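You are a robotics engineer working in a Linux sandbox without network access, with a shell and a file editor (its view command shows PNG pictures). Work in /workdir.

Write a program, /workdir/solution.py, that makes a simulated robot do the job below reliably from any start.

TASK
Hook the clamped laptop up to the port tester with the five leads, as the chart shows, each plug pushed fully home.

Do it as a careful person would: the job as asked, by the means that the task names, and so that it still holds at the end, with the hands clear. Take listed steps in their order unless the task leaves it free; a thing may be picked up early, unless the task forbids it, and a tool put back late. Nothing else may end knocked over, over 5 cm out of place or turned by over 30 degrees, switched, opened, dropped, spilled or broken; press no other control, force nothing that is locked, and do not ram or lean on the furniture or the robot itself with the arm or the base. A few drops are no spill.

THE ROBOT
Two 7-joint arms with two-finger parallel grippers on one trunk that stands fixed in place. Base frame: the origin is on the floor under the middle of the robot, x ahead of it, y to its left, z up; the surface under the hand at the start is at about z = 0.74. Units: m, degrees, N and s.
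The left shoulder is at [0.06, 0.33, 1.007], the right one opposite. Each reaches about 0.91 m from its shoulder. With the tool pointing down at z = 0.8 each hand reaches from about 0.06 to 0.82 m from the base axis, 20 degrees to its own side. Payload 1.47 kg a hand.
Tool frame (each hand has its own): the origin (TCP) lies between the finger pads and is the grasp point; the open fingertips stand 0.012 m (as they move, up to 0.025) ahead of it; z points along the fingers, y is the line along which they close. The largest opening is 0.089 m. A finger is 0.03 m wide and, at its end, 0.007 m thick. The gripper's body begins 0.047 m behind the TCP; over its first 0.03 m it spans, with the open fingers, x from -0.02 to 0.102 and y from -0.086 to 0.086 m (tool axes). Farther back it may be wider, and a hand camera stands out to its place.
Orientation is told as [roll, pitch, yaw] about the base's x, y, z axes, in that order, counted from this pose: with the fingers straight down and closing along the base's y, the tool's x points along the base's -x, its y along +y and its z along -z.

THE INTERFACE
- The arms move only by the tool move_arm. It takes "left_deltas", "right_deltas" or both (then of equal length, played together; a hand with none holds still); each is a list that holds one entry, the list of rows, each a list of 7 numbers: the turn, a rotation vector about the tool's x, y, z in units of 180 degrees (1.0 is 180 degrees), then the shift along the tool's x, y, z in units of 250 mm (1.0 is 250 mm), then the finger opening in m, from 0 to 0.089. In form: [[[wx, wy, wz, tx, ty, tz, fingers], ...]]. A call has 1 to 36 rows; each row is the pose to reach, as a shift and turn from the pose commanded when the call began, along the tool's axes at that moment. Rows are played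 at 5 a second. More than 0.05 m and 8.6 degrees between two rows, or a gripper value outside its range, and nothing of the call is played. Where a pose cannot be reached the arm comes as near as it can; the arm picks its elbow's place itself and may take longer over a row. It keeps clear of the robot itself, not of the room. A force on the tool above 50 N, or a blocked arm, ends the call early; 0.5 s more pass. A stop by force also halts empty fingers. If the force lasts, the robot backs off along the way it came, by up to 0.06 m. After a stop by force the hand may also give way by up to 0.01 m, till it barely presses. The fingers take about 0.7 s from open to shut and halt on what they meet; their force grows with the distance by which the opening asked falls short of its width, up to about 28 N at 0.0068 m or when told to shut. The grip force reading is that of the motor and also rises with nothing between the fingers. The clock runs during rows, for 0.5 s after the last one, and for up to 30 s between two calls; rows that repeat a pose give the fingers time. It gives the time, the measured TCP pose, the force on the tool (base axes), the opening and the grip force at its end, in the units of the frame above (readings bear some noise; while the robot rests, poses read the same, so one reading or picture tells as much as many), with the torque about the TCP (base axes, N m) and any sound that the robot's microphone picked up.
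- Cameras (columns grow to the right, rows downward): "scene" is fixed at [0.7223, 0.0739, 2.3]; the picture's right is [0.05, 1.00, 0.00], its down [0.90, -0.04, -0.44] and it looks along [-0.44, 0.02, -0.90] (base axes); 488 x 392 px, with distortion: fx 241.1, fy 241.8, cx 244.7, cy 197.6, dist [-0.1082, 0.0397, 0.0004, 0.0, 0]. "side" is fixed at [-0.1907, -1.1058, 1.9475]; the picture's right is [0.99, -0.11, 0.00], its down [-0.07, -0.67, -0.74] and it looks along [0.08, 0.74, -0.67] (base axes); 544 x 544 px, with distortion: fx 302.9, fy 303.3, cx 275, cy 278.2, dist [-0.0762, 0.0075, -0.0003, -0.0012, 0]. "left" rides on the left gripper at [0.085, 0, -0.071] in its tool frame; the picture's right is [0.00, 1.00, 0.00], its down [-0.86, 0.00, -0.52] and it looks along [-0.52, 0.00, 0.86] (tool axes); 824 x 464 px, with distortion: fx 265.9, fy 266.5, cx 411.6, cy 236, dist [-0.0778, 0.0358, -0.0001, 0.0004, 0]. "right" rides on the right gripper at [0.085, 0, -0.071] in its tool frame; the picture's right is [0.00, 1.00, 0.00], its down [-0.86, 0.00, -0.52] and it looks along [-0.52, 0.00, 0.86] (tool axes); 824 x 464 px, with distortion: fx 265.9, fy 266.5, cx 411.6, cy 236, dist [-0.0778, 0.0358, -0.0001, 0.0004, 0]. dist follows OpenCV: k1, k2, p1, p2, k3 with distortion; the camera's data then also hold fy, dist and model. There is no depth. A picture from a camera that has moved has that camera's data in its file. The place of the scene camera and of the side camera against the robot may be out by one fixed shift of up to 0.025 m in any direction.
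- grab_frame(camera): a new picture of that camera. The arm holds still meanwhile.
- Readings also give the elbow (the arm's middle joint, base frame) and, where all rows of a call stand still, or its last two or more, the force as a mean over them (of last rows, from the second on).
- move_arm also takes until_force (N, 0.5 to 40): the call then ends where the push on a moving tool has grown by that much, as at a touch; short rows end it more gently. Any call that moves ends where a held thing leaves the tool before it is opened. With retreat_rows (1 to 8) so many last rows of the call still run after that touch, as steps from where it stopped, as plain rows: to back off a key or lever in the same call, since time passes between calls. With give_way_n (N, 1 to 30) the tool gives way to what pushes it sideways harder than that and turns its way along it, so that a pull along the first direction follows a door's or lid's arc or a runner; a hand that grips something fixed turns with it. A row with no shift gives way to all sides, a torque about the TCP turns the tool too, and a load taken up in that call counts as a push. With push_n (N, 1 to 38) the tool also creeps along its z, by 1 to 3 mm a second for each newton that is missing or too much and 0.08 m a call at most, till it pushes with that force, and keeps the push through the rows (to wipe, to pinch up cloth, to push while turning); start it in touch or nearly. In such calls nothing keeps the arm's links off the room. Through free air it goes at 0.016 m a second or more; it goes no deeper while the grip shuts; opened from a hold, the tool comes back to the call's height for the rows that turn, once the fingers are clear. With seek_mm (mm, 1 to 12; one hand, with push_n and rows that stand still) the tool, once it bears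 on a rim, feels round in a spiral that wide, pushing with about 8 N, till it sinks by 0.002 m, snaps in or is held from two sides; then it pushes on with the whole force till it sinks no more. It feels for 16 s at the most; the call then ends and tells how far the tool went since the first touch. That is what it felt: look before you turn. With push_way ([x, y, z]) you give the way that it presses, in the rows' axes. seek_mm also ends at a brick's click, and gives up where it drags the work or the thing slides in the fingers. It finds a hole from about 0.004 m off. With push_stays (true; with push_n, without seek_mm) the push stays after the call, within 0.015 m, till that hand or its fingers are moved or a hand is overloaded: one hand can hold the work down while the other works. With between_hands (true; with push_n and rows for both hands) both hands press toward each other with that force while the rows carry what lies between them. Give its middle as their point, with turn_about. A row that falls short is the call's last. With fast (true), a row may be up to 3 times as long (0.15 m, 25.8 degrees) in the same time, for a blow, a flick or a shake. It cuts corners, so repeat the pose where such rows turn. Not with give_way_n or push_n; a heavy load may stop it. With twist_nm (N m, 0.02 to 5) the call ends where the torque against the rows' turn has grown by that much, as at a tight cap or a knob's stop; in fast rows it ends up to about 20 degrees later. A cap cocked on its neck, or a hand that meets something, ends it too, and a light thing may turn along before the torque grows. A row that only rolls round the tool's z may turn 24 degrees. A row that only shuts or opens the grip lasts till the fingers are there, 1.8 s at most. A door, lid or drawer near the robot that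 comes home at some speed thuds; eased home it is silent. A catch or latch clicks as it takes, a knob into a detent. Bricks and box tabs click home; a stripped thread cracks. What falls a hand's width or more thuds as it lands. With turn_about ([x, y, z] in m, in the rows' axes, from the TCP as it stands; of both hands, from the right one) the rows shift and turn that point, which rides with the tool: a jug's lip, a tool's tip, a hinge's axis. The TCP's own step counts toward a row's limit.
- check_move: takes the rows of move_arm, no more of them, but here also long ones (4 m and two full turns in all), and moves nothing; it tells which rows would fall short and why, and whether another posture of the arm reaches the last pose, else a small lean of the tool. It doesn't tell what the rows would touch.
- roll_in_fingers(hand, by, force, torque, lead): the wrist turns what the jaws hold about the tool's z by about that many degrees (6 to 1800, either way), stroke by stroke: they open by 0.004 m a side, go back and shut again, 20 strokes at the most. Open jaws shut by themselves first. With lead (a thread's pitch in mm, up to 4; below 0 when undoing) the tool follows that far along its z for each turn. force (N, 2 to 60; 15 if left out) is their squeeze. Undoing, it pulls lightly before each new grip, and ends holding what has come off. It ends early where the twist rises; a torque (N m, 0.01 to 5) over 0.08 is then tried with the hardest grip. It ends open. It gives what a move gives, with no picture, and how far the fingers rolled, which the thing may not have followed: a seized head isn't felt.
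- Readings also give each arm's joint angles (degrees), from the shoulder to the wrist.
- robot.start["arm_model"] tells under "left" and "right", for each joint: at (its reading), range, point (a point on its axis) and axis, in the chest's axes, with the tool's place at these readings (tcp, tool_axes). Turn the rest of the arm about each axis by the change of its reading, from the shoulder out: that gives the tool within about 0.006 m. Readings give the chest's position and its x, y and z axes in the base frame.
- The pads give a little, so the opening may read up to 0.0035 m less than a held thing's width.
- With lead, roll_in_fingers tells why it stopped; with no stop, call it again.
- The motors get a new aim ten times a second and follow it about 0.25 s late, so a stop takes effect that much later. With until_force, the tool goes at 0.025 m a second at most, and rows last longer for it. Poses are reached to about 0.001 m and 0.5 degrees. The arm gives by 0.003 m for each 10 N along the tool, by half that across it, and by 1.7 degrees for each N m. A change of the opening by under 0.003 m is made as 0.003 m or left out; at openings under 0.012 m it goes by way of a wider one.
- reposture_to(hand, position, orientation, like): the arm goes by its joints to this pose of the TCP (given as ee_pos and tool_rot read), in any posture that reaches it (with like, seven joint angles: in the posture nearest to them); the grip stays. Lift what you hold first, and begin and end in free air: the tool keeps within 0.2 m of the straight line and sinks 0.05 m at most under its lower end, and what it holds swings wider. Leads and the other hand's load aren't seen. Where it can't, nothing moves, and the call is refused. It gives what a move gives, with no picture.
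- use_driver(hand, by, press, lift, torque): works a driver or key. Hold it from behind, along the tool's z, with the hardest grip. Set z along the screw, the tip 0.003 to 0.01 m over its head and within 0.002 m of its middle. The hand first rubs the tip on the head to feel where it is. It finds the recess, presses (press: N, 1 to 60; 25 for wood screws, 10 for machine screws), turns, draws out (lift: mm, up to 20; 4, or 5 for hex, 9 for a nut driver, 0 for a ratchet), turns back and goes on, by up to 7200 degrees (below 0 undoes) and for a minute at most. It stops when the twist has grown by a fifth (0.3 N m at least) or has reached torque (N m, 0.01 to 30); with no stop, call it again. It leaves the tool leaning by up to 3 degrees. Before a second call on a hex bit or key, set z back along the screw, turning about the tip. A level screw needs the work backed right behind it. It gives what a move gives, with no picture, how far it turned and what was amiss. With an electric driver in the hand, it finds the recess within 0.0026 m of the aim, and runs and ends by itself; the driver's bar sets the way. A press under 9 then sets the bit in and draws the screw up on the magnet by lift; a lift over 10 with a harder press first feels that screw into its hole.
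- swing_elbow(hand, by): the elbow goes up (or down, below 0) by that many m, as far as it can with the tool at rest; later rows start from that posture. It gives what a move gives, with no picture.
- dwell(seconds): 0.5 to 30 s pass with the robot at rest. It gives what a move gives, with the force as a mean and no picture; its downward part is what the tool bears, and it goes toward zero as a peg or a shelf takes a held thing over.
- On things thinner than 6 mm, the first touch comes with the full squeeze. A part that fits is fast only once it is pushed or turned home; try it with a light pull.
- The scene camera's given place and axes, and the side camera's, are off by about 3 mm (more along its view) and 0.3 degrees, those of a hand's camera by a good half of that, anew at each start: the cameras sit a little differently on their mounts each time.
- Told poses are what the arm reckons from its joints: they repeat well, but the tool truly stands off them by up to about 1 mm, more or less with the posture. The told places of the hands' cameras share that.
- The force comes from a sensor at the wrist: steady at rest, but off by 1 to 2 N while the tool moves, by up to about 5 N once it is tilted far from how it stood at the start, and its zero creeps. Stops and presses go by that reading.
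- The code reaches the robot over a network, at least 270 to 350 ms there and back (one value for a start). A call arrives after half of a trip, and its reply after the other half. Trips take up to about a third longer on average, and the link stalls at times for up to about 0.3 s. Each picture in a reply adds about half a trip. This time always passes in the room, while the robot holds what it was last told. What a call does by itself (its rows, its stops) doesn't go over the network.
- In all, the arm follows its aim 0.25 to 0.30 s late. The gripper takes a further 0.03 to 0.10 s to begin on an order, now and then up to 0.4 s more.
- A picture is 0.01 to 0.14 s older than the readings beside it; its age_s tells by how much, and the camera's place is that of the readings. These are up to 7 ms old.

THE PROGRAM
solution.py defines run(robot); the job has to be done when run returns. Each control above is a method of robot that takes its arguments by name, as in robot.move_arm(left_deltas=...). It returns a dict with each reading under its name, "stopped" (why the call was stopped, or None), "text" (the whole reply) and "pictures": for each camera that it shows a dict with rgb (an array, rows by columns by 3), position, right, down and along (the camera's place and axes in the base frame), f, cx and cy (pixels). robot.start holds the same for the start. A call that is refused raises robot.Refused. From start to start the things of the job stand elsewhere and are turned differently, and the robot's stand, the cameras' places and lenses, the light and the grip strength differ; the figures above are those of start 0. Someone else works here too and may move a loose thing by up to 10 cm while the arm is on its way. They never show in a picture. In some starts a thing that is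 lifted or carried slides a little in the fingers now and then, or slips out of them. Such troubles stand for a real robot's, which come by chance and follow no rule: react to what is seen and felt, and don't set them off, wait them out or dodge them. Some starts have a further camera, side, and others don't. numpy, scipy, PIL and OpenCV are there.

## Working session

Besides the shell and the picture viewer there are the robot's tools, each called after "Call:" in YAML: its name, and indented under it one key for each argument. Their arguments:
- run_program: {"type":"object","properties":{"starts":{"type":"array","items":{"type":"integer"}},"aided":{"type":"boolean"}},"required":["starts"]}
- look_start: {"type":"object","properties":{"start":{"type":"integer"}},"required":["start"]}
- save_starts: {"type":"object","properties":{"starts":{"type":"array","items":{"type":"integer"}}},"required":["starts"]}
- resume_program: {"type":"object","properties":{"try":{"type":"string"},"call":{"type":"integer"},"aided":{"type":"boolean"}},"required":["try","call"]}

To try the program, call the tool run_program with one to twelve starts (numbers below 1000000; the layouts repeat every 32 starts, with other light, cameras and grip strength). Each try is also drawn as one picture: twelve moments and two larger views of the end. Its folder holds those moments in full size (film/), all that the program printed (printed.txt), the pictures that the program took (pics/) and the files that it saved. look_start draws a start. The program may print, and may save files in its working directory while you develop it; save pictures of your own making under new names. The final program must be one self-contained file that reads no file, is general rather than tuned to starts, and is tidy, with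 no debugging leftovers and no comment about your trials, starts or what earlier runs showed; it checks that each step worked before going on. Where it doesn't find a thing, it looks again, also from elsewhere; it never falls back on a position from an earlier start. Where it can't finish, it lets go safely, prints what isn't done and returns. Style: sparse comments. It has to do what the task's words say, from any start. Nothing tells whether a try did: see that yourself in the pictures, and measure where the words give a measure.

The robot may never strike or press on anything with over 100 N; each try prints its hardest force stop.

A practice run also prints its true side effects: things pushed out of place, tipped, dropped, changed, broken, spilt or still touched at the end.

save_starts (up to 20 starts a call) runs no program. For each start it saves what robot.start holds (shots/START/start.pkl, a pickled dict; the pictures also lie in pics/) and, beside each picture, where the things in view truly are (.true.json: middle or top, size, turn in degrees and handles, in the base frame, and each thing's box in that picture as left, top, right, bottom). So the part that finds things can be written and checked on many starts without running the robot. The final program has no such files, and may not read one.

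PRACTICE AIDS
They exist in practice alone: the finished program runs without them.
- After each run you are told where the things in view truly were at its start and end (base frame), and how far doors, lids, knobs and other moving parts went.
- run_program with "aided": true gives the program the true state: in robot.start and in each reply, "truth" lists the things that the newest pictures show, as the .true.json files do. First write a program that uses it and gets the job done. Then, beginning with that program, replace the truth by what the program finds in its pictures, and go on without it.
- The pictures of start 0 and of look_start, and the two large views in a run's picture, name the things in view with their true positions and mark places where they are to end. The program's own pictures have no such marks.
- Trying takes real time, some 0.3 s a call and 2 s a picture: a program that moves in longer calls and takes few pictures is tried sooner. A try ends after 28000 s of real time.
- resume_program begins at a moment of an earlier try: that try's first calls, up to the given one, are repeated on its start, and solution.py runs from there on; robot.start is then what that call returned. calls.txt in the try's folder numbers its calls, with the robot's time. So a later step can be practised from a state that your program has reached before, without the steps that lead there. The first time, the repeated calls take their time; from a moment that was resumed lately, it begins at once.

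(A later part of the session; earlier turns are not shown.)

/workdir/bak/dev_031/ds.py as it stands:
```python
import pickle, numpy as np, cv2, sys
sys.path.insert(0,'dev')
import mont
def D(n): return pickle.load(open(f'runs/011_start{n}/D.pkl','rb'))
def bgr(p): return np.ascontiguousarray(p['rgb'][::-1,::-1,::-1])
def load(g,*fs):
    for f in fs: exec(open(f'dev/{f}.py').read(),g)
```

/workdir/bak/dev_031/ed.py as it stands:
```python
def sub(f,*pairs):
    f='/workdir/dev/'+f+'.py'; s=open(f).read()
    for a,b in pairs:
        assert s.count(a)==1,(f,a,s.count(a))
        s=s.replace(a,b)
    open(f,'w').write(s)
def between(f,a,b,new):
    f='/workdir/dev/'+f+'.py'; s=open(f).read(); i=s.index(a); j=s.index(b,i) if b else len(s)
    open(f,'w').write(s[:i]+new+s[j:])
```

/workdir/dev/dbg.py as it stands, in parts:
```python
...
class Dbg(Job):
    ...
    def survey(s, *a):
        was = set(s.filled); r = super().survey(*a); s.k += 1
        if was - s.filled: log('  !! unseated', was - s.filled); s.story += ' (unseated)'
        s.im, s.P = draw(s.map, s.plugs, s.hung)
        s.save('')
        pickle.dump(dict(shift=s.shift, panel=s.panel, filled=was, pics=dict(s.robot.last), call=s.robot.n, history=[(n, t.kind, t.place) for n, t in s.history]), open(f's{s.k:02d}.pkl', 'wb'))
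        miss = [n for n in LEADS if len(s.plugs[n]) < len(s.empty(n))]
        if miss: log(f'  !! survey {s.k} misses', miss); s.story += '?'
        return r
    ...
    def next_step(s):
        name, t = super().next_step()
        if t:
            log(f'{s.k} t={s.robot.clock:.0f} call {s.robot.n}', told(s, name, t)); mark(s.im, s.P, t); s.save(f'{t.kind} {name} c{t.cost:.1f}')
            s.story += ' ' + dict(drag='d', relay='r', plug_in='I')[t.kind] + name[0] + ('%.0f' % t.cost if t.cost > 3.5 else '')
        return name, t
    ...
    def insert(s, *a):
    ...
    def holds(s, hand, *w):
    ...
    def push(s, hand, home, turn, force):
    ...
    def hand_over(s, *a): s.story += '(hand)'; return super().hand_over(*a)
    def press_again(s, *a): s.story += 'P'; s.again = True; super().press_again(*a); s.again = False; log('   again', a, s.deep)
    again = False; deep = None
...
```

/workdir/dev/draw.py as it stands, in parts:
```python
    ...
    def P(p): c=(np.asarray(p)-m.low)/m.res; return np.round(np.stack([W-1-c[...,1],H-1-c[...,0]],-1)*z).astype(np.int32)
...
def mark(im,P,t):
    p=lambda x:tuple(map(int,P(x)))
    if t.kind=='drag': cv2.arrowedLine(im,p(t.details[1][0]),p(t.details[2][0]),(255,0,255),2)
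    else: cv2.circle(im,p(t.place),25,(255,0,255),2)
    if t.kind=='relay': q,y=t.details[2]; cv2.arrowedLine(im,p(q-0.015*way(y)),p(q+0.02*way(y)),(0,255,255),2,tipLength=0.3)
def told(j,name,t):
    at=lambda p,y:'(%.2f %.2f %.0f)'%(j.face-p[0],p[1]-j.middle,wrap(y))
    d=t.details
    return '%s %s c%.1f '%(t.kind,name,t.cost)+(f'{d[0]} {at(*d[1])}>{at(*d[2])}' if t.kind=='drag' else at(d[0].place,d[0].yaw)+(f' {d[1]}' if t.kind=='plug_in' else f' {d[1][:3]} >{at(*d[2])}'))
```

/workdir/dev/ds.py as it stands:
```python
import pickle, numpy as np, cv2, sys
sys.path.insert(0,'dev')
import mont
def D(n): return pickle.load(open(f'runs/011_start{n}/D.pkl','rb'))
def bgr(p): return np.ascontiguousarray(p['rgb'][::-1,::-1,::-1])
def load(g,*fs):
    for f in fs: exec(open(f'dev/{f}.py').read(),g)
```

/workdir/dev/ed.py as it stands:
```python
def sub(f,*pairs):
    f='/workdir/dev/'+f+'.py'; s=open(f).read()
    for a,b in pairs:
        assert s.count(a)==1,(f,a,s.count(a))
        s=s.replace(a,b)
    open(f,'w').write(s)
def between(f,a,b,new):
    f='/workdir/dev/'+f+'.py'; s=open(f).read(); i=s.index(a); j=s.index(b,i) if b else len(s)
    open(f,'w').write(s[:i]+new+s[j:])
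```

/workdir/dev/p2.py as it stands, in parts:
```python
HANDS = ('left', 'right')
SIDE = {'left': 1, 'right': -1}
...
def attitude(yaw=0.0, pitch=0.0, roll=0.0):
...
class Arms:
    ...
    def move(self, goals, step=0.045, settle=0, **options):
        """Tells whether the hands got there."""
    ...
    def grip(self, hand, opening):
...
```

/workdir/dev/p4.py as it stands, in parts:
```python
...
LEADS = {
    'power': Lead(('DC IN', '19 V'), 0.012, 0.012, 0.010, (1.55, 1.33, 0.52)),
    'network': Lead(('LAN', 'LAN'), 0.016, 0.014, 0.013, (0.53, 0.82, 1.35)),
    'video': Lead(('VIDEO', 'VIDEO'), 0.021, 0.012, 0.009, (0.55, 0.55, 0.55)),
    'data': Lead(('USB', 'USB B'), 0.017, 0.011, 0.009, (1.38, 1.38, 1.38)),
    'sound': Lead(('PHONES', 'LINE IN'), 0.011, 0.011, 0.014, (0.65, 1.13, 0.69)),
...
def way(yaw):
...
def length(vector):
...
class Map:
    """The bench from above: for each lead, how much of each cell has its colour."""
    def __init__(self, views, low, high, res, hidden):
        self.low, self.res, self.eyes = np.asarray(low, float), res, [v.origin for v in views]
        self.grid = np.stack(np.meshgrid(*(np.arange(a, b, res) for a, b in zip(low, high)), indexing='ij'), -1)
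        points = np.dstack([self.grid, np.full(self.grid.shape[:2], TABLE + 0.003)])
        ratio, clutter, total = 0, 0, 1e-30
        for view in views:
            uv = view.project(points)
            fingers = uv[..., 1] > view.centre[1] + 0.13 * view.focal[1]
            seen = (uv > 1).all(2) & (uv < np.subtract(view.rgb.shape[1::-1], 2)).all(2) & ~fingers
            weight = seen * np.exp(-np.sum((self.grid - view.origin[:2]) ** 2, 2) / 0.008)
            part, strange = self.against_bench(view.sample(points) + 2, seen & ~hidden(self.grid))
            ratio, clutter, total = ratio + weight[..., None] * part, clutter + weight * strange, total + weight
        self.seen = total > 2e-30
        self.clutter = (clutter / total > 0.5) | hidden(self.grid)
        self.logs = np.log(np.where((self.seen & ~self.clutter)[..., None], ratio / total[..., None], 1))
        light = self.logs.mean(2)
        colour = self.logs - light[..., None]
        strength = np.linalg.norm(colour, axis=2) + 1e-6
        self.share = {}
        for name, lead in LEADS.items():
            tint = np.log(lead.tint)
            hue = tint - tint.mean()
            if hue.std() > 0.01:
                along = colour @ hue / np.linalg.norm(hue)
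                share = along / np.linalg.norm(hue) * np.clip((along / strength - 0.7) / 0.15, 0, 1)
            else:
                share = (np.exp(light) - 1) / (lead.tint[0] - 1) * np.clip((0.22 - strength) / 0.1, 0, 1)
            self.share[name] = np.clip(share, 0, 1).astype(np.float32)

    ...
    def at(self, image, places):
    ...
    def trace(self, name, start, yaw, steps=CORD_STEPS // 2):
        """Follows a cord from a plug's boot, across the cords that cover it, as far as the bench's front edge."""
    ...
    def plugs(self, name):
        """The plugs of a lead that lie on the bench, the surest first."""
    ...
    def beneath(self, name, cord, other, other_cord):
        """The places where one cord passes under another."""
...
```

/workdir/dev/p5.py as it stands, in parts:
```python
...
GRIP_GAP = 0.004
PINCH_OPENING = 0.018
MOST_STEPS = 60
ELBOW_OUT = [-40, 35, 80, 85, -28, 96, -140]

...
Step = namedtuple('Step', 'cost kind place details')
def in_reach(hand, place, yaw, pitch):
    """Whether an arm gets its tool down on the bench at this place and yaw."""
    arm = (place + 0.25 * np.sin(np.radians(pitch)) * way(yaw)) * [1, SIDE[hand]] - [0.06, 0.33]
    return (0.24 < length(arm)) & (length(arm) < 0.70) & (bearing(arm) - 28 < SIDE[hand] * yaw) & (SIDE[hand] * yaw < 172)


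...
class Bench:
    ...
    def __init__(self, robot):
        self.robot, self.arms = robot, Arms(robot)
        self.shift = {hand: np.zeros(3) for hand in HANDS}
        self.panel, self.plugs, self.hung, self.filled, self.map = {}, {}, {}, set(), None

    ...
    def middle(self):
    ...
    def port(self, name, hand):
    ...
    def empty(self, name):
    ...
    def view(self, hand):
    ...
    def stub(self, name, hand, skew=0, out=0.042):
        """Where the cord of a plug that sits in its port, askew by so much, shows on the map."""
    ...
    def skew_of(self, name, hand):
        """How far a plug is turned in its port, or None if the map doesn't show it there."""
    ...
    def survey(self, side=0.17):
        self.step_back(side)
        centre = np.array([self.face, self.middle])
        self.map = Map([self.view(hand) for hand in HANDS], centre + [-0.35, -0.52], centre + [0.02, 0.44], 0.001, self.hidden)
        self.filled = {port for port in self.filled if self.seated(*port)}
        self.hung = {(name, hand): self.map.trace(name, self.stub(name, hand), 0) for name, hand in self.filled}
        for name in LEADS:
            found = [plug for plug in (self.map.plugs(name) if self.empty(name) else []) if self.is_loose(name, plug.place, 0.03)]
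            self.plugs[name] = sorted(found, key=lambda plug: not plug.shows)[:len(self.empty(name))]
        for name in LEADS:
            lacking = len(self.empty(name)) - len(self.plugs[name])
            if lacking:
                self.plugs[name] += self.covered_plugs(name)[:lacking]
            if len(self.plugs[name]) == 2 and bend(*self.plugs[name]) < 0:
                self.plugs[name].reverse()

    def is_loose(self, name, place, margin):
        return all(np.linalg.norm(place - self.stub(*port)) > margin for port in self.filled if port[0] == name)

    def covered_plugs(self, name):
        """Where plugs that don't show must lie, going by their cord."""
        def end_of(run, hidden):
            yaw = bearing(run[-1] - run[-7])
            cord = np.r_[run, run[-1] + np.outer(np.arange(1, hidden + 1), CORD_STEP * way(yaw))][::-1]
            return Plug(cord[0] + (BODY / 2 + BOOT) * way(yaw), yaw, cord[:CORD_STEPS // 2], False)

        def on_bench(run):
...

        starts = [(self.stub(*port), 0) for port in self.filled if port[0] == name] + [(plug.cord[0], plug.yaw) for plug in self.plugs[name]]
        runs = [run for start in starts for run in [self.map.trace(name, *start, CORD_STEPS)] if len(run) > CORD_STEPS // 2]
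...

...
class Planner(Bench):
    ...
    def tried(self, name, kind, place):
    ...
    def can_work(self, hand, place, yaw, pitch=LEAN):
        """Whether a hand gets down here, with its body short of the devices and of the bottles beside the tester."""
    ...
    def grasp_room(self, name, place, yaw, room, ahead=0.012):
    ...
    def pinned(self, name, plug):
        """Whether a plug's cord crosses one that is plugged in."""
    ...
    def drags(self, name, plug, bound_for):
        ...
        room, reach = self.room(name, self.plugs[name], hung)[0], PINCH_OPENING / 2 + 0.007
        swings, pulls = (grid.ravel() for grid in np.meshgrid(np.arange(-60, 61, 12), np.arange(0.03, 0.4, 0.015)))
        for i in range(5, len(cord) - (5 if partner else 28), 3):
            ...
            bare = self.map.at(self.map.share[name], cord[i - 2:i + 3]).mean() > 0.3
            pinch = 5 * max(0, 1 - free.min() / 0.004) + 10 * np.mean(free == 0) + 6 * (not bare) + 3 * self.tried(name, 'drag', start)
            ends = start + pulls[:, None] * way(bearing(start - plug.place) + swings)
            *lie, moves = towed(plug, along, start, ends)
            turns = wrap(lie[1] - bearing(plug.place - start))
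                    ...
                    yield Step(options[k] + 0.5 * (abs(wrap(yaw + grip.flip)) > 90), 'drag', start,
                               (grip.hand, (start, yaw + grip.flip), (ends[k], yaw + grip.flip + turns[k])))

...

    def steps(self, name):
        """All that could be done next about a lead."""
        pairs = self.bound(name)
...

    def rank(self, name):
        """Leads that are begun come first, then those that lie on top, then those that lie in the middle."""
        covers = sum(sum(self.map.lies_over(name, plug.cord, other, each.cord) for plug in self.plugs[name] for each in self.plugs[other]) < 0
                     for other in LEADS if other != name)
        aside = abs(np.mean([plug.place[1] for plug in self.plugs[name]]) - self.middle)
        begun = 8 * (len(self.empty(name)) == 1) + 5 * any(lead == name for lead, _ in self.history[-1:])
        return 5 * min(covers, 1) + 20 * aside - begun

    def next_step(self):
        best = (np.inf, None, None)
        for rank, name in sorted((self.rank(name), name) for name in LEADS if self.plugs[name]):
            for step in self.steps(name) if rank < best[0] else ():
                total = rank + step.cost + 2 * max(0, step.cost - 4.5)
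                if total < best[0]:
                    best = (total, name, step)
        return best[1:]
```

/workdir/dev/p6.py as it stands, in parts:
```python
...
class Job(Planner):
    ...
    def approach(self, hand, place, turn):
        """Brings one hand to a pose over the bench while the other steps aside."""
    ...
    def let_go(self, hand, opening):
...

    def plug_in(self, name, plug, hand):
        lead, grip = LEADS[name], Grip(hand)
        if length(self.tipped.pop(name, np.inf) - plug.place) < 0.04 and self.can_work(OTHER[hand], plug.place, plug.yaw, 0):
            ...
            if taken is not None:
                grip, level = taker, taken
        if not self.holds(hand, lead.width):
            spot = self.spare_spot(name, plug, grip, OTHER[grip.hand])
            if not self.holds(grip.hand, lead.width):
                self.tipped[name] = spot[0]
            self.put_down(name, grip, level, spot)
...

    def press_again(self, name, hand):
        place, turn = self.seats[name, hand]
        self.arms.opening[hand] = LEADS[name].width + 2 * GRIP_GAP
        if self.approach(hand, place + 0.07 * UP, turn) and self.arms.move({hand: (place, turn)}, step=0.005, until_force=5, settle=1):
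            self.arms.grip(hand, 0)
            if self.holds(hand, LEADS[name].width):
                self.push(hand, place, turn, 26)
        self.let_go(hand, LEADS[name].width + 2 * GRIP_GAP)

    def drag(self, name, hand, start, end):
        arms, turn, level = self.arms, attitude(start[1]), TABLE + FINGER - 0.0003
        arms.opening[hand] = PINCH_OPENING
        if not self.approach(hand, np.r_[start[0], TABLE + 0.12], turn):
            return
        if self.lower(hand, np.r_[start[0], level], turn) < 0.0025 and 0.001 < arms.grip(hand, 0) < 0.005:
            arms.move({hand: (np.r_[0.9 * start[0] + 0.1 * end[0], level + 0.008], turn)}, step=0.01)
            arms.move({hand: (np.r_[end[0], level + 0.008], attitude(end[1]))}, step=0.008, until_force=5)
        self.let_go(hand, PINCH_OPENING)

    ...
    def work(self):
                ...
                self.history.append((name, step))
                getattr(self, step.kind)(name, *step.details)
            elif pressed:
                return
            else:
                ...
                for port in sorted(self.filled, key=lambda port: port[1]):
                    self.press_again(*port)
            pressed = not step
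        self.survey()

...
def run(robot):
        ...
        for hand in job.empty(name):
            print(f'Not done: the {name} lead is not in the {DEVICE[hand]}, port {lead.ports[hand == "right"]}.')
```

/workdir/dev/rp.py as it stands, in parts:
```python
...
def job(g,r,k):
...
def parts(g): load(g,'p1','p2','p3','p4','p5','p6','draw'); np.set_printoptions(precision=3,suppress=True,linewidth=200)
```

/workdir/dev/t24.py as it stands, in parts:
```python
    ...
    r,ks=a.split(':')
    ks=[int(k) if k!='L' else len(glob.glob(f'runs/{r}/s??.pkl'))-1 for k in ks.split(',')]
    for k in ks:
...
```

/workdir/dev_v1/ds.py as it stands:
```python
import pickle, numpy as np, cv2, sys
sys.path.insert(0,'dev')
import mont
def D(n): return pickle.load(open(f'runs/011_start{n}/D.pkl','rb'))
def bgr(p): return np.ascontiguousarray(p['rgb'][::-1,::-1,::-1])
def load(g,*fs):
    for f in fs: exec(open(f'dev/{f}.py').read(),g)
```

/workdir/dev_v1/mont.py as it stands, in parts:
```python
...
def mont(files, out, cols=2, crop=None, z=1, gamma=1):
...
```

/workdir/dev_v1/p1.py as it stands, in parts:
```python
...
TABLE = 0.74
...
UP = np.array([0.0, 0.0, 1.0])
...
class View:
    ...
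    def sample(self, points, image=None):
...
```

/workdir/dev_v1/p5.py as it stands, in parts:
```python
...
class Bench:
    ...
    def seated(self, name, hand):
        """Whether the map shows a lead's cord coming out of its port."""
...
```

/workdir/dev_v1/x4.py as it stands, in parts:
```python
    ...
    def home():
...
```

```bash
cd /workdir && cat > /tmp/e1.py <<'E'
import sys; sys.path.insert(0,'dev')
from ed import *
between('p5','        skews = np.arange(-40, 41)','    def step_back', '''        skews = np.arange(-40, 41)
        boots = np.stack([self.stub(name, hand, skews, out) for out in np.linspace(0.029, 0.043, 8)], 1)
        middle, *flanks = (self.map.at(self.map.share[name], boots + side * way(skews + 90)[:, None]).mean(1) for side in (0, 0.007, -0.007))
        best = ndimage.gaussian_filter1d(middle - np.mean(flanks, 0), 3).argmax()
        self.dbg = middle[best], 0
        return skews[best] if middle[best] > 0.4 else None

''')
E
python /tmp/e1.py; python dev/t24.py 031_start36:16,17,L 031_start79:14,15,L 031_start64:3,L 031_start67:L 031_start69:L 031_start71:L 031_start77:L 031_start41:2,3,5,12,21,22,23 028_start2:0,L 028_start33:0,L 028_start43:0,L 028_start46:0,L
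```

```text
start36 16 pL:3(0.9) n-:None(0.0) vL:3(0.9) dL:1(1.0) sL:2(0.9) pR:0(0.9) n-:None(0.0) vR:0(0.9) dR:-1(1.0) sR:-2(0.9)
start36 17 pL:3(0.8) n-:None(0.0) vL:3(0.9) dL:1(1.0) sL:1(0.9) pR:-1(0.9) n-:None(0.1) vR:-1(0.9) dR:-15(1.0) sR:-1(0.9)
start36 40 pL:4(0.8) nL:3(0.9) vL:-30(0.6) dL:2(1.0) sL:2(0.9) pR:0(0.9) nR:-1(0.9) vR:1(0.8) dR:-1(1.0) sR:-2(0.9)
start79 14 p-:None(0.0) nL:2(1.0) vL:2(1.0) dL:2(1.0) sL:1(0.9) p-:None(0.0) nR:1(0.9) vR:0(1.0) dR:-1(1.0) sR:0(1.0)
start79 15 p-:None(0.0) nL:1(1.0) vL:2(1.0) dL:7(1.0) sL:1(0.9) p-:None(0.0) nR:0(1.0) vR:0(1.0) dR:-21(1.0) sR:-1(1.0)
start79 23 pL:2(0.9) nL:1(0.9) vL:1(1.0) dL:1(1.0) sL:1(0.9) pR:1(1.0) nR:1(1.0) vR:1(1.0) dR:0(1.0) sR:0(1.0)
start64 3 p-:None(0.0) n-:None(0.0) v-:None(0.2) d-:None(0.0) sL:0(0.9) p-:None(0.0) n-:None(0.0) v-:None(0.1) d-:None(0.0) sR:1(0.9)
start64 23 pL:2(0.9) nL:1(0.9) vL:32(0.8) dL:0(1.0) sL:0(0.9) pR:2(0.9) nR:2(0.9) vR:3(1.0) dR:1(1.0) sR:1(0.9)
start67 21 pL:3(0.9) nL:2(0.9) vL:34(0.6) dL:1(1.0) sL:1(0.9) pR:-1(0.9) nR:1(0.9) vR:3(0.9) dR:1(1.0) sR:1(0.9)
start69 19 pL:1(0.9) nL:0(1.0) vL:0(0.9) dL:-1(1.0) sL:0(0.9) pR:0(0.9) nR:0(1.0) vR:1(0.9) dR:-1(1.0) sR:-2(0.9)
start71 24 pL:3(0.9) nL:2(0.9) vL:2(0.9) dL:2(1.0) sL:1(0.9) pR:2(0.9) nR:1(0.9) vR:2(0.9) dR:0(1.0) sR:1(0.9)
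start77 20 pL:2(0.9) nL:2(1.0) vL:-31(0.7) dL:1(1.0) sL:1(0.9) pR:1(1.0) nR:0(1.0) vR:1(0.9) dR:-1(1.0) sR:-3(1.0)
start41 2 p-:None(0.0) n-:None(0.0) v-:None(0.1) d-:None(0.0) sL:2(0.9) p-:None(0.0) n-:None(0.0) v-:None(0.1) d-:None(0.0) sR:0(0.9)
start41 3 p-:None(0.0) n-:None(0.0) v-:None(0.1) d-:None(0.1) sL:2(0.9) p-:None(0.0) n-:None(0.0) v-:None(0.1) d-:None(0.0) sR:0(0.9)
start41 5 p-:None(0.0) n-:None(0.0) v-:None(0.3) dL:3(1.0) sL:3(0.9) p-:None(0.0) n-:None(0.0) v-:None(0.1) dR:0(1.0) sR:0(0.9)
start41 12 p-:None(0.0) n-:None(0.0) vL:4(1.0) dL:3(1.0) sL:3(0.8) p-:None(0.0) n-:None(0.0) v-:None(0.1) dR:-5(1.0) sR:-2(0.9)
start41 21 pL:3(0.9) nL:3(0.9) vL:6(0.9) dL:3(1.0) sL:3(0.9) p-:None(0.0) nR:1(1.0) vR:1(1.0) dR:-5(1.0) sR:-2(1.0)
start41 22 pL:None(0.0) nL:None(0.0) vL:None(0.1) dL:None(0.0) sL:None(0.1) p-:None(0.0) nR:0(0.9) vR:-1(0.8) dR:-19(1.0) sR:-13(0.9)
start41 23 p-:3(0.9) n-:5(0.9) v-:8(1.0) d-:None(0.0) s-:None(0.0) p-:None(0.0) nR:None(0.0) vR:None(0.1) d-:None(0.0) s-:0(1.0)
_start2 0 p-:None(0.0) n-:None(0.0) v-:None(0.2) d-:None(0.3) s-:None(0.0) p-:None(0.0) n-:None(0.0) v-:None(0.1) d-:None(0.0) s-:None(0.0)
_start2 16 pL:1(0.9) nL:1(0.9) vL:-33(0.7) dL:1(1.0) sL:1(0.9) pR:-1(0.9) nR:1(0.9) vR:2(0.9) dR:0(1.0) sR:-1(0.9)
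start33 0 p-:None(0.0) n-:None(0.0) v-:None(0.4) d-:None(0.0) s-:None(0.0) p-:None(0.0) n-:None(0.0) v-:None(0.1) d-:None(0.0) s-:None(0.0)
start33 23 pL:2(0.9) nL:1(1.0) vL:2(1.0) dL:1(1.0) sL:0(0.9) pR:-1(0.9) nR:0(1.0) vR:1(1.0) dR:0(1.0) sR:1(0.9)
start43 0 p-:None(0.0) n-:None(0.0) v-:None(0.1) d-:None(0.3) s-:None(0.0) p-:None(0.0) n-:None(0.0) v-:None(0.1) d-:None(0.0) s-:None(0.0)
start43 20 pL:2(0.9) nL:3(1.0) vL:4(0.9) dL:3(1.0) sL:3(0.9) pR:0(0.9) nR:1(1.0) vR:2(0.8) dR:0(1.0) sR:0(1.0)
start46 0 p-:None(0.0) n-:None(0.0) v-:None(0.1) d-:None(0.1) s-:None(0.0) p-:None(0.0) n-:None(0.0) v-:None(0.1) d-:None(0.0) s-:None(0.0)
start46 18 pL:1(0.9) nL:2(1.0) vL:2(0.8) dL:1(1.0) sL:0(1.0) pR:2(0.9) nR:1(1.0) vR:1(1.0) dR:1(1.0) sR:0(0.9)
```

```bash
cd /workdir && sed -i 's/np.linspace(0.029, 0.043, 8)/np.linspace(0.032, 0.046, 8)/; s/best = ndimage.gaussian_filter1d(middle - np.mean(flanks, 0), 3).argmax()/best = ndimage.gaussian_filter1d(middle - sum(flanks) \/ 4 - 0.003 * np.abs(skews), 3).argmax()/' dev/p5.py; python dev/t24.py 031_start36:16,17,L 031_start79:15,L 031_start64:3,L 031_start67:L 031_start69:L 031_start71:L 031_start77:L 031_start41:5,12,21,22,23 028_start2:L 028_start33:0,L 028_start43:L 028_start46:L 028_start35:L 028_start37:L 028_start38:L 028_start42:L 028_start44:L 028_start45:L 028_start8:L | sed 's/ [a-z]-:None([0-9.]*)//g'
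```

```text
start36 16 pL:3(0.8) vL:3(0.8) dL:1(1.0) sL:2(0.8) pR:0(0.8) vR:-1(0.9) dR:-1(1.0) sR:-2(0.9)
start36 17 pL:3(0.7) vL:3(0.9) dL:1(1.0) sL:1(0.8) pR:-1(0.8) vR:-1(0.9) dR:-15(1.0) sR:-1(0.8)
start36 40 pL:3(0.7) nL:3(0.9) vL:4(0.8) dL:2(1.0) sL:2(0.8) pR:0(0.9) nR:-1(0.9) vR:0(0.9) dR:-1(1.0) sR:-2(0.9)
start79 15 nL:1(1.0) vL:2(1.0) dL:7(1.0) sL:1(0.9) nR:0(1.0) vR:-1(1.0) dR:-21(1.0) sR:-1(0.9)
start79 23 pL:2(0.8) nL:1(0.9) vL:1(1.0) dL:1(1.0) sL:1(0.9) pR:1(0.9) nR:0(1.0) vR:1(1.0) dR:0(1.0) sR:0(0.9)
start64 3 sL:0(0.8) sR:1(0.9)
start64 23 pL:2(0.8) nL:1(0.9) vL:32(0.8) dL:0(1.0) sL:1(0.9) pR:2(0.9) nR:2(0.8) vR:2(0.9) dR:1(1.0) sR:1(0.9)
start67 21 pL:2(0.8) nL:2(0.9) vL:4(0.8) dL:1(1.0) sL:1(0.8) pR:-1(0.8) nR:1(0.9) vR:2(0.9) dR:0(1.0) sR:0(0.9)
start69 19 pL:1(0.8) nL:0(0.9) vL:0(1.0) dL:-1(1.0) sL:0(0.9) pR:0(0.9) nR:0(0.9) vR:1(1.0) dR:-1(1.0) sR:-1(0.9)
start71 24 pL:2(0.8) nL:2(0.9) vL:2(0.9) dL:1(1.0) sL:1(0.9) pR:2(0.8) nR:1(0.9) vR:1(0.9) dR:0(1.0) sR:1(0.8)
start77 20 pL:2(0.8) nL:2(0.9) vL:2(0.9) dL:1(1.0) sL:1(0.9) pR:1(0.9) nR:0(0.9) vR:0(0.9) dR:-1(1.0) sR:-2(0.9)
start41 5 dL:3(1.0) sL:3(0.9) dR:0(1.0) sR:0(0.9)
start41 12 vL:4(0.9) dL:3(1.0) sL:4(0.9) dR:-5(1.0) sR:-2(0.9)
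start41 21 pL:3(0.9) nL:3(0.9) vL:6(1.0) dL:3(1.0) sL:3(0.9) nR:1(0.9) vR:1(1.0) dR:-5(1.0) sR:-2(0.9)
start41 22 pL:None(0.0) nL:None(0.0) vL:None(0.0) dL:None(0.0) sL:None(0.2) nR:0(0.8) vR:-1(0.9) dR:-19(1.0) sR:-14(0.8)
start41 23 p-:3(0.9) n-:5(0.9) v-:8(1.0) nR:None(0.0) vR:None(0.0) s-:0(0.9)
_start2 16 pL:0(0.9) nL:1(0.8) vL:4(0.9) dL:1(1.0) sL:1(0.9) pR:-1(0.9) nR:1(0.9) vR:1(0.9) dR:0(1.0) sR:-1(0.9)
start33 0
start33 23 pL:2(0.9) nL:1(0.9) vL:2(0.9) dL:1(1.0) sL:0(0.9) pR:-1(0.8) nR:0(1.0) vR:1(1.0) dR:0(1.0) sR:1(0.9)
start43 20 pL:2(0.8) nL:3(0.9) vL:4(0.9) dL:3(1.0) sL:3(0.9) pR:0(0.9) nR:1(0.9) vR:2(0.9) dR:0(1.0) sR:0(0.9)
start46 18 pL:1(0.9) nL:2(0.9) vL:2(0.8) dL:1(1.0) sL:0(0.9) pR:1(0.8) nR:1(0.9) vR:1(1.0) dR:0(1.0) sR:0(0.9)
start35 18 pL:2(0.8) nL:2(0.9) vL:10(0.9) dL:2(1.0) sL:2(0.9) pR:0(0.9) nR:1(0.9) vR:1(1.0) dR:0(1.0) sR:0(0.9)
start37 25 pL:3(0.9) nL:0(1.0) vL:3(0.8) dL:2(1.0) sL:2(0.9) pR:1(0.9) nR:-1(0.9) vR:0(0.9) dR:0(1.0) sR:-1(0.9)
start38 18 pL:1(0.8) nL:2(0.8) vL:3(0.8) dL:2(1.0) sL:2(0.8) pR:-1(0.8) nR:0(0.9) vR:1(1.0) dR:1(1.0) sR:1(0.9)
start42 24 pL:1(0.7) nL:2(0.8) vL:5(0.8) dL:1(1.0) sL:2(0.9) pR:0(0.8) nR:0(0.8) vR:2(0.8) dR:-1(1.0) sR:0(0.9)
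start44 18 pL:3(0.9) nL:2(1.0) vL:2(0.9) dL:2(1.0) sL:1(0.9) pR:1(0.9) nR:0(1.0) vR:0(1.0) dR:0(1.0) sR:-1(0.9)
start45 23 pL:3(0.9) nL:2(0.9) vL:2(0.9) dL:1(1.0) sL:1(0.9) pR:3(0.9) nR:2(0.9) vR:2(0.9) dR:1(1.0) sR:1(0.9)
_start8 15 pL:2(0.7) nL:2(0.8) vL:3(0.8) dL:1(1.0) sL:1(0.8) pR:1(0.8) nR:1(0.9) vR:1(0.9) dR:0(1.0) sR:0(0.9)
```

```bash
cd /workdir && cat > dev/t25.py <<'E'
import sys,os,glob; sys.path.insert(0,'dev')
from rp import *
parts(globals())
ims=[]
for a in sys.argv[1:]:
    r,k=a.split(':'); k=int(k) if k!='L' else len(glob.glob(f'runs/{r}/s??.pkl'))-1
    j=job(globals(),r,k); c=np.array([j.face,j.middle])
    vs=[j.view(h) for h in HANDS]
    j.map=Map(vs,c+[-0.35,-0.52],c+[0.02,0.44],0.001,j.hidden)
    top=vs[0].sample(np.dstack([j.map.grid,np.full(j.map.seen.shape,TABLE+0.003)]))[...,::-1]
    sh=np.repeat(j.map.share['video'][...,None]*255,3,2)
    lg=np.repeat(np.exp(j.map.logs.mean(2))[...,None]*200,3,2)
    for im in (top,sh,lg):
        ims.append(cv2.resize(np.clip(im[290:370,600:780],0,255).astype(np.uint8)[::-1,::-1],None,fx=3.5,fy=3.5,interpolation=cv2.INTER_CUBIC))
mont.mont(ims,'v/a.png',3)
E
python dev/t25.py 031_start64:L 028_start35:L 031_start77:L
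```

```text
(no output)
```

View /workdir/v/a.png

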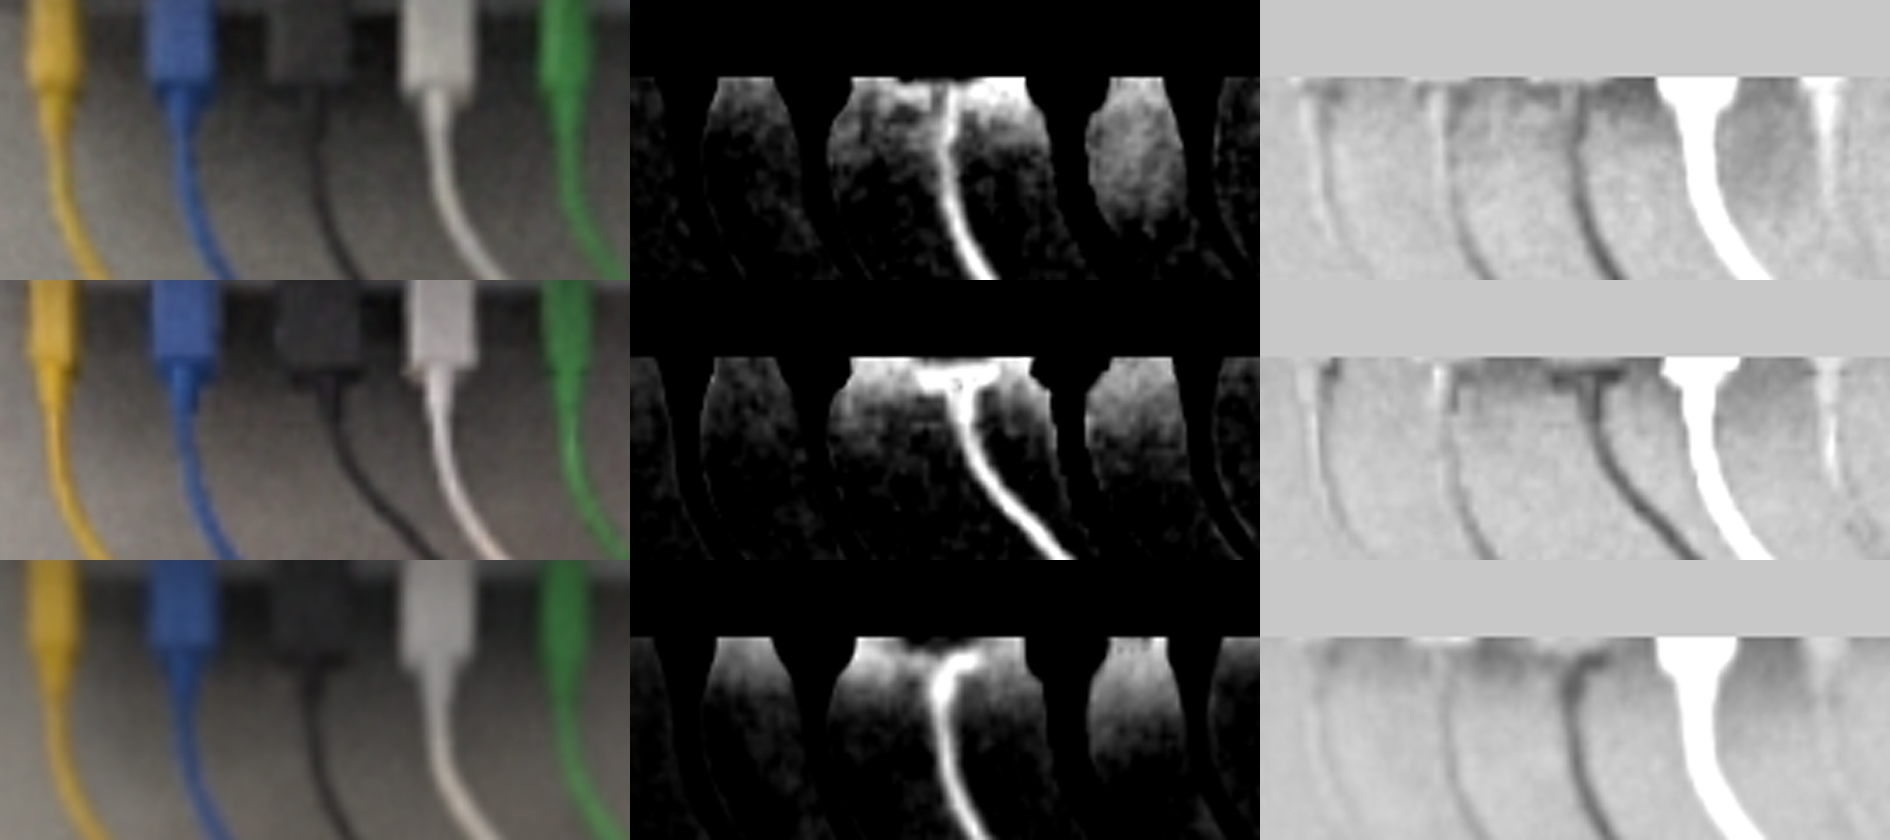

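```bash
cd /workdir && sed -i 's/np.linspace(0.032, 0.046, 8)/np.linspace(0.034, 0.052, 10)/' dev/p5.py; python dev/t24.py 031_start36:17,L 031_start79:15 031_start64:L 031_start67:L 031_start77:L 031_start41:21,22 028_start2:L 028_start43:L 028_start35:L 028_start42:L 028_start45:L 032_start36:0 2>&1| sed 's/ [a-z]-:None([0-9.]*)//g' | grep -v "^ \|Trace"
```

```text
start36 17 pL:2(0.6) vL:2(0.8) dL:2(1.0) sL:1(0.7) pR:-1(0.7) vR:-1(0.9) dR:-15(1.0) sR:-2(0.6)
start36 40 pL:3(0.6) nL:4(0.8) vL:3(0.7) dL:2(1.0) sL:3(0.7) pR:0(0.8) nR:-1(0.7) vR:0(0.9) dR:-2(1.0) sR:-3(0.8)
start79 15 nL:2(0.9) vL:2(1.0) dL:7(1.0) sL:1(0.8) nR:0(0.9) vR:-1(1.0) dR:-21(1.0) sR:-1(0.9)
start64 23 pL:2(0.7) nL:1(0.8) vL:2(0.7) dL:1(1.0) sL:1(0.8) pR:1(0.8) nR:1(0.8) vR:2(0.8) dR:1(1.0) sR:1(0.9)
start67 21 pL:2(0.7) nL:2(0.8) vL:3(0.8) dL:1(1.0) sL:2(0.8) pR:-2(0.7) nR:1(0.8) vR:1(0.9) dR:0(1.0) sR:0(0.8)
start77 20 pL:2(0.7) nL:2(0.8) vL:2(0.9) dL:1(1.0) sL:1(0.8) pR:0(0.8) nR:-1(0.9) vR:0(1.0) dR:-1(1.0) sR:-3(0.8)
start41 21 pL:3(0.8) nL:3(0.9) vL:6(1.0) dL:3(1.0) sL:3(0.9) nR:1(0.8) vR:1(1.0) dR:-5(1.0) sR:-2(0.9)
start41 22 pL:None(0.0) nL:None(0.0) vL:None(0.1) dL:None(0.0) sL:-22(0.5) nR:0(0.8) vR:-2(0.9) dR:-19(0.8) sR:-15(0.6)
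_start2 16 pL:0(0.8) nL:2(0.8) vL:3(0.9) dL:1(1.0) sL:1(0.8) pR:-2(0.8) nR:0(0.8) vR:1(0.8) dR:0(1.0) sR:-1(0.8)
start43 20 pL:2(0.7) nL:3(0.9) vL:4(1.0) dL:3(1.0) sL:3(0.8) pR:0(0.8) nR:0(0.9) vR:1(0.9) dR:0(1.0) sR:0(0.8)
start35 18 pL:2(0.8) nL:2(0.8) vL:10(0.9) dL:2(1.0) sL:2(0.9) pR:0(0.8) nR:0(0.9) vR:1(1.0) dR:0(1.0) sR:-1(0.8)
start42 24 pL:1(0.7) nL:2(0.8) vL:4(0.8) dL:1(1.0) sL:2(0.8) pR:-1(0.7) nR:0(0.7) vR:1(0.8) dR:-1(1.0) sR:0(0.8)
start45 23 pL:3(0.8) nL:2(0.9) vL:3(0.9) dL:1(1.0) sL:1(0.8) pR:2(0.8) nR:2(0.8) vR:1(0.9) dR:1(1.0) sR:0(0.8)
FileNotFoundError: [Errno 2] No such file or directory: 'runs/032_start36/s00.pkl'
```

```bash
cd /workdir && cat > /tmp/e1.py <<'E'
import sys; sys.path.insert(0,'dev')
from ed import *
sub('p5',
("        self.dbg = middle[best], 0\n        return skews[best] if middle[best] > 0.4 else None","        return skews[best] if middle[best] > 0.3 else None"),
("self.panel, self.plugs, self.hung, self.filled, self.map = {}, {}, {}, set(), None","self.panel, self.plugs, self.hung, self.skew, self.filled, self.map = {}, {}, {}, {}, set(), None"),
("""        self.filled = {port for port in self.filled if self.seated(*port)}
        self.hung = {(name, hand): self.map.trace(name, self.stub(name, hand), 0) for name, hand in self.filled}
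""","""        self.skew = {port: skew for port in sorted(self.filled) for skew in [self.skew_of(*port)] if skew is not None}
        self.filled = set(self.skew)
        self.hung = {port: self.map.trace(port[0], self.stub(*port, skew), skew) for port, skew in self.skew.items()}
"""),
("return all(np.linalg.norm(place - self.stub(*port)) > margin for port in self.filled if port[0] == name)","return all(length(place - cord[0]) > margin for port, cord in self.hung.items() if port[0] == name)"),
("starts = [(self.stub(*port), 0) for port in self.filled if port[0] == name] + [(plug.cord[0], plug.yaw) for plug in self.plugs[name]]",
 "starts = [(cord[0], self.skew[port]) for port, cord in self.hung.items() if port[0] == name]\n        starts += [(plug.cord[0], plug.yaw) for plug in self.plugs[name]]"),
("MOST_STEPS = 60\n","MOST_SKEW = 9\nMOST_STEPS = 70\nSHOULDER = np.array([0.06, 0.33])\n"),
("* [1, SIDE[hand]] - [0.06, 0.33]","* [1, SIDE[hand]] - SHOULDER"),
("        swings, pulls = (grid","        snares = np.concatenate([[[0, 0]], *(cord for port, cord in self.hung.items() if port[0] != name)])\n        swings, pulls = (grid"),
("+ 3 * self.tried(name, 'drag', start)\n","+ 3 * self.tried(name, 'drag', start)\n            pinch += 20 * (distance.cdist(fingers, snares).min() < 0.004)\n"),
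("(grip.hand, (start, yaw + grip.flip), (ends[k], yaw + grip.flip + turns[k])))","(grip.hand, (start, yaw + grip.flip), (ends[k], yaw + grip.flip + turns[k]), 0.06 if sweeps[k] else 0.008))"),
("    def steps(self, name):\n",'''    def hoist(self, name, hand, crossing):
        """Poses that draw a lead up and out of a crossing by one plug, then lay its tail down in the open."""
        depths, asides = (grid.ravel() for grid in np.meshgrid(np.arange(0.16, 0.225, 0.01), np.arange(0.2, 0.33, 0.01)))
        tails, yaw = self.port(name, hand) - np.c_[depths, SIDE[hand] * asides], -60 * SIDE[hand]
        room = self.map.at(self.room(name, self.plugs[name])[0], tails - 0.025 * way(yaw))
        tail = tails[np.argmin(3 * np.maximum(0, 1 - room / 0.045) + 4 * np.abs(tails[:, 1] - self.middle) + 8 * np.abs(depths - 0.2))]
        return [(np.r_[place, TABLE + height], attitude(yaw, pitch)) for place, height, pitch in
                ((crossing, 0.2, -35), (crossing, 0.58, -60), (tail, 0.58, -60), (tail, 0.535, -60), (tail - 0.22 * way(yaw), 0.315, -35))]

    def covers(self, name):
        """Where other loose leads lie on one that isn't begun."""
        return [place for plug in self.plugs[name] for other in LEADS if other != name and len(self.empty(name)) == 2
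                for each in self.plugs[other] for place in self.map.beneath(name, plug.cord, other, each.cord)]

    def draws(self, name, crossing):
        """The ways to plug in a lead that must first be drawn from under another."""
        if any(self.pinned(name, plug) for plug in self.plugs[name]):
            return
        for plug in self.plugs[name]:
            if plug.shows and self.grasp_room(name, plug.place, plug.yaw, self.room(name, [plug])[0]) > 0.0015:
                for hand in (hand for hand in HANDS if self.can_work(hand, plug.place, plug.yaw)):
                    cost = 1.5 + 2 * length(self.port(name, hand) - crossing) + 2 * self.tried(name, 'plug_in', plug.place)
                    yield Step(cost, 'plug_in', plug.place, (plug, hand, self.hoist(name, hand, crossing)))

    def steps(self, name):
'''),
)
between('p5','    def rank(',None,'''    def rank(self, name):
        """Leads that are begun come first, then those that lie in the middle."""
        aside = abs(np.mean([plug.place[1] for plug in self.plugs[name]]) - self.middle)
        return 20 * aside - 8 * (len(self.empty(name)) == 1) - 5 * any(lead == name for lead, _ in self.history[-1:])

    def next_step(self):
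        for (name, hand), skew in self.skew.items():
            if abs(skew) > MOST_SKEW and self.tried(name, 'press_again', self.port(name, hand)) < 3:
                return name, Step(0, 'press_again', self.port(name, hand), (hand,))
        best = (np.inf, None, None)
        for rank, name in sorted((self.rank(name), name) for name in LEADS if self.plugs[name]):
            if rank > best[0]:
                break
            covers = self.covers(name)
            options = [(step.cost + 2 * max(0, step.cost - 4.5) + 8 * bool(covers), step) for step in self.steps(name)]
            options += [(step.cost, step) for step in self.draws(name, np.mean(covers, 0))] if covers else []
            best = min([best] + [(rank + cost, name, step) for cost, step in options], key=lambda option: option[0])
        return best[1:]
''')
sub('p6',
("    def plug_in(self, name, plug, hand):\n","    def plug_in(self, name, plug, hand, detour=()):\n"),
("""                grip, level = taker, taken
""","""                grip, level = taker, taken
        for pose in detour:
            if self.holds(hand, lead.width):
                self.arms.move({hand: pose}, step=0.016, settle=2)
"""),
("    def drag(self, name, hand, start, end):\n","    def drag(self, name, hand, start, end, lift):\n"),
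("""            arms.move({hand: (np.r_[0.9 * start[0] + 0.1 * end[0], level + 0.008], turn)}, step=0.01)
            arms.move({hand: (np.r_[end[0], level + 0.008], attitude(end[1]))}, step=0.008, until_force=5)
""","""            route = [(start[0], lift, turn), (end[0], lift, attitude(end[1])), (end[0], 0.008, attitude(end[1]))]
            for place, height, turn in route[:2 + (lift > 0.008)]:
                if not arms.move({hand: (np.r_[place, level + height], turn)}, step=0.008, until_force=4):
                    break
"""),
("""                getattr(self, step.kind)(name, *step.details)
""","""                getattr(self, step.kind)(name, *step.details)
                pressed &= step.kind == 'press_again'
"""),
("""                    self.press_again(*port)
            pressed = not step
""","""                    self.press_again(*port)
                pressed = True
"""),
("""    for name, lead in LEADS.items():
        for hand in job.empty(name):
""","""    for name, lead in LEADS.items():
        for hand in (hand for hand in HANDS if hand in job.empty(name) or abs(job.skew.get((name, hand), 0)) > MOST_SKEW):
"""),
("the {name} lead is not in the","the {name} lead is not home in the"),
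)
between('p6','    def press_again(','    def drag(','''    def press_again(self, name, hand):
        """Sets a plug straight in its port and pushes it home."""
        arms, width, skew = self.arms, LEADS[name].width, self.skew[name, hand]
        (place, turn), mouth = self.seats[name, hand], np.r_[self.port(name, hand), 0]
        swing = Rotation.from_euler('z', skew * (abs(skew) > 5), degrees=True).as_matrix()
        askew = mouth + swing @ (place - mouth), swing @ turn
        arms.opening[hand] = width + 2 * GRIP_GAP
        if self.approach(hand, askew[0] + 0.07 * UP, askew[1]) and arms.move({hand: askew}, step=0.005, until_force=5, settle=1):
            if arms.grip(hand, 0) < width / 2:
                self.filled.remove((name, hand))
            elif self.holds(hand, width):
                arms.move({hand: (place, turn)}, step=0.002)
                self.push(hand, place, turn, 26)
        self.let_go(hand, width + 2 * GRIP_GAP)

''')
sub('dbg',("dict(drag='d', relay='r', plug_in='I')[t.kind] + name[0]","('L' if t.kind == 'plug_in' and len(t.details) > 2 else 'D' if t.kind == 'drag' and t.details[3] > 0.01 else dict(drag='d', relay='r', plug_in='I', press_again='S')[t.kind]) + name[0]"),
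("        miss = [","        if any(abs(v) > 5 for v in s.skew.values()): log('  skew', {k: int(v) for k, v in s.skew.items() if abs(v) > 5})\n        miss = ["))
sub('draw',("    d=t.details\n","    d=t.details\n    if t.kind=='press_again': return f'straighten {name} {d[0]} {j.skew[name,d[0]]}'\n    if t.kind=='plug_in' and len(d)>2: return f'LIFT {name} c{t.cost:.1f} {d[1]} '+at(d[0].place,d[0].yaw)+' via '+at(d[2][0][0],0)+' tail '+at(d[2][2][0],0)\n"),
("    if t.kind=='relay'","    if t.kind=='plug_in' and len(t.details)>2: cv2.polylines(im,[P([q[0][:2] for q in t.details[2]])],False,(0,255,255),1)\n    if t.kind=='relay'"))
E
python /tmp/e1.py; python dev/t10.py 031_start41:0 031_start36:0,2,5 031_start79:0 031_start77:0 031_start71:0 031_start69:0 031_start67:0 031_start64:0 028_start33:0 028_start46:0 028_start2:0 028_start44:0 031_start36:17
```

```text
start41 0  LIFT sound c2.0 left (0.07 -0.05 -18) via (0.21 -0.01 0) tail (0.20 -0.14 0) 2.0 6.1
start36 0  plug_in video c0.2 (0.12 0.04 -20) left 1.9 1.7
start36 2  plug_in power c0.2 (0.21 0.01 1) right 1.7 0.9
start36 5  drag data c2.2 left (0.24 0.13 47)>(0.39 0.12 42) 1.4 3.9
start79 0  plug_in video c0.1 (0.08 0.04 21) left 1.8 1.9
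start77 0  LIFT video c2.0 left (0.08 0.02 -8) via (0.25 0.06 0) tail (0.20 -0.03 0) 1.8 2.9
start71 0  LIFT video c2.0 right (0.07 0.04 20) via (0.20 -0.05 0) tail (0.20 0.08 0) 1.7 3.9
start69 0  LIFT video c2.0 right (0.12 -0.01 23) via (0.25 -0.12 0) tail (0.20 0.04 0) 1.9 2.1
start67 0  plug_in video c0.2 (0.11 0.01 -40) left 1.8 1.9
start64 0  LIFT power c2.0 right (0.03 0.06 9) via (0.24 0.02 0) tail (0.20 0.11 0) 1.7 3.5
start33 0  plug_in video c0.1 (0.05 -0.02 -16) right 1.9 1.9
start46 0  drag video c1.3 right (0.06 -0.03 19)>(0.13 -0.07 27) 1.9 1.9
_start2 0  plug_in video c0.2 (0.11 -0.01 5) right 1.9 1.7
start44 0  plug_in video c0.2 (0.12 -0.05 18) right 2.0 1.6
start36 17  straighten data right -15 0.9 0.0
```

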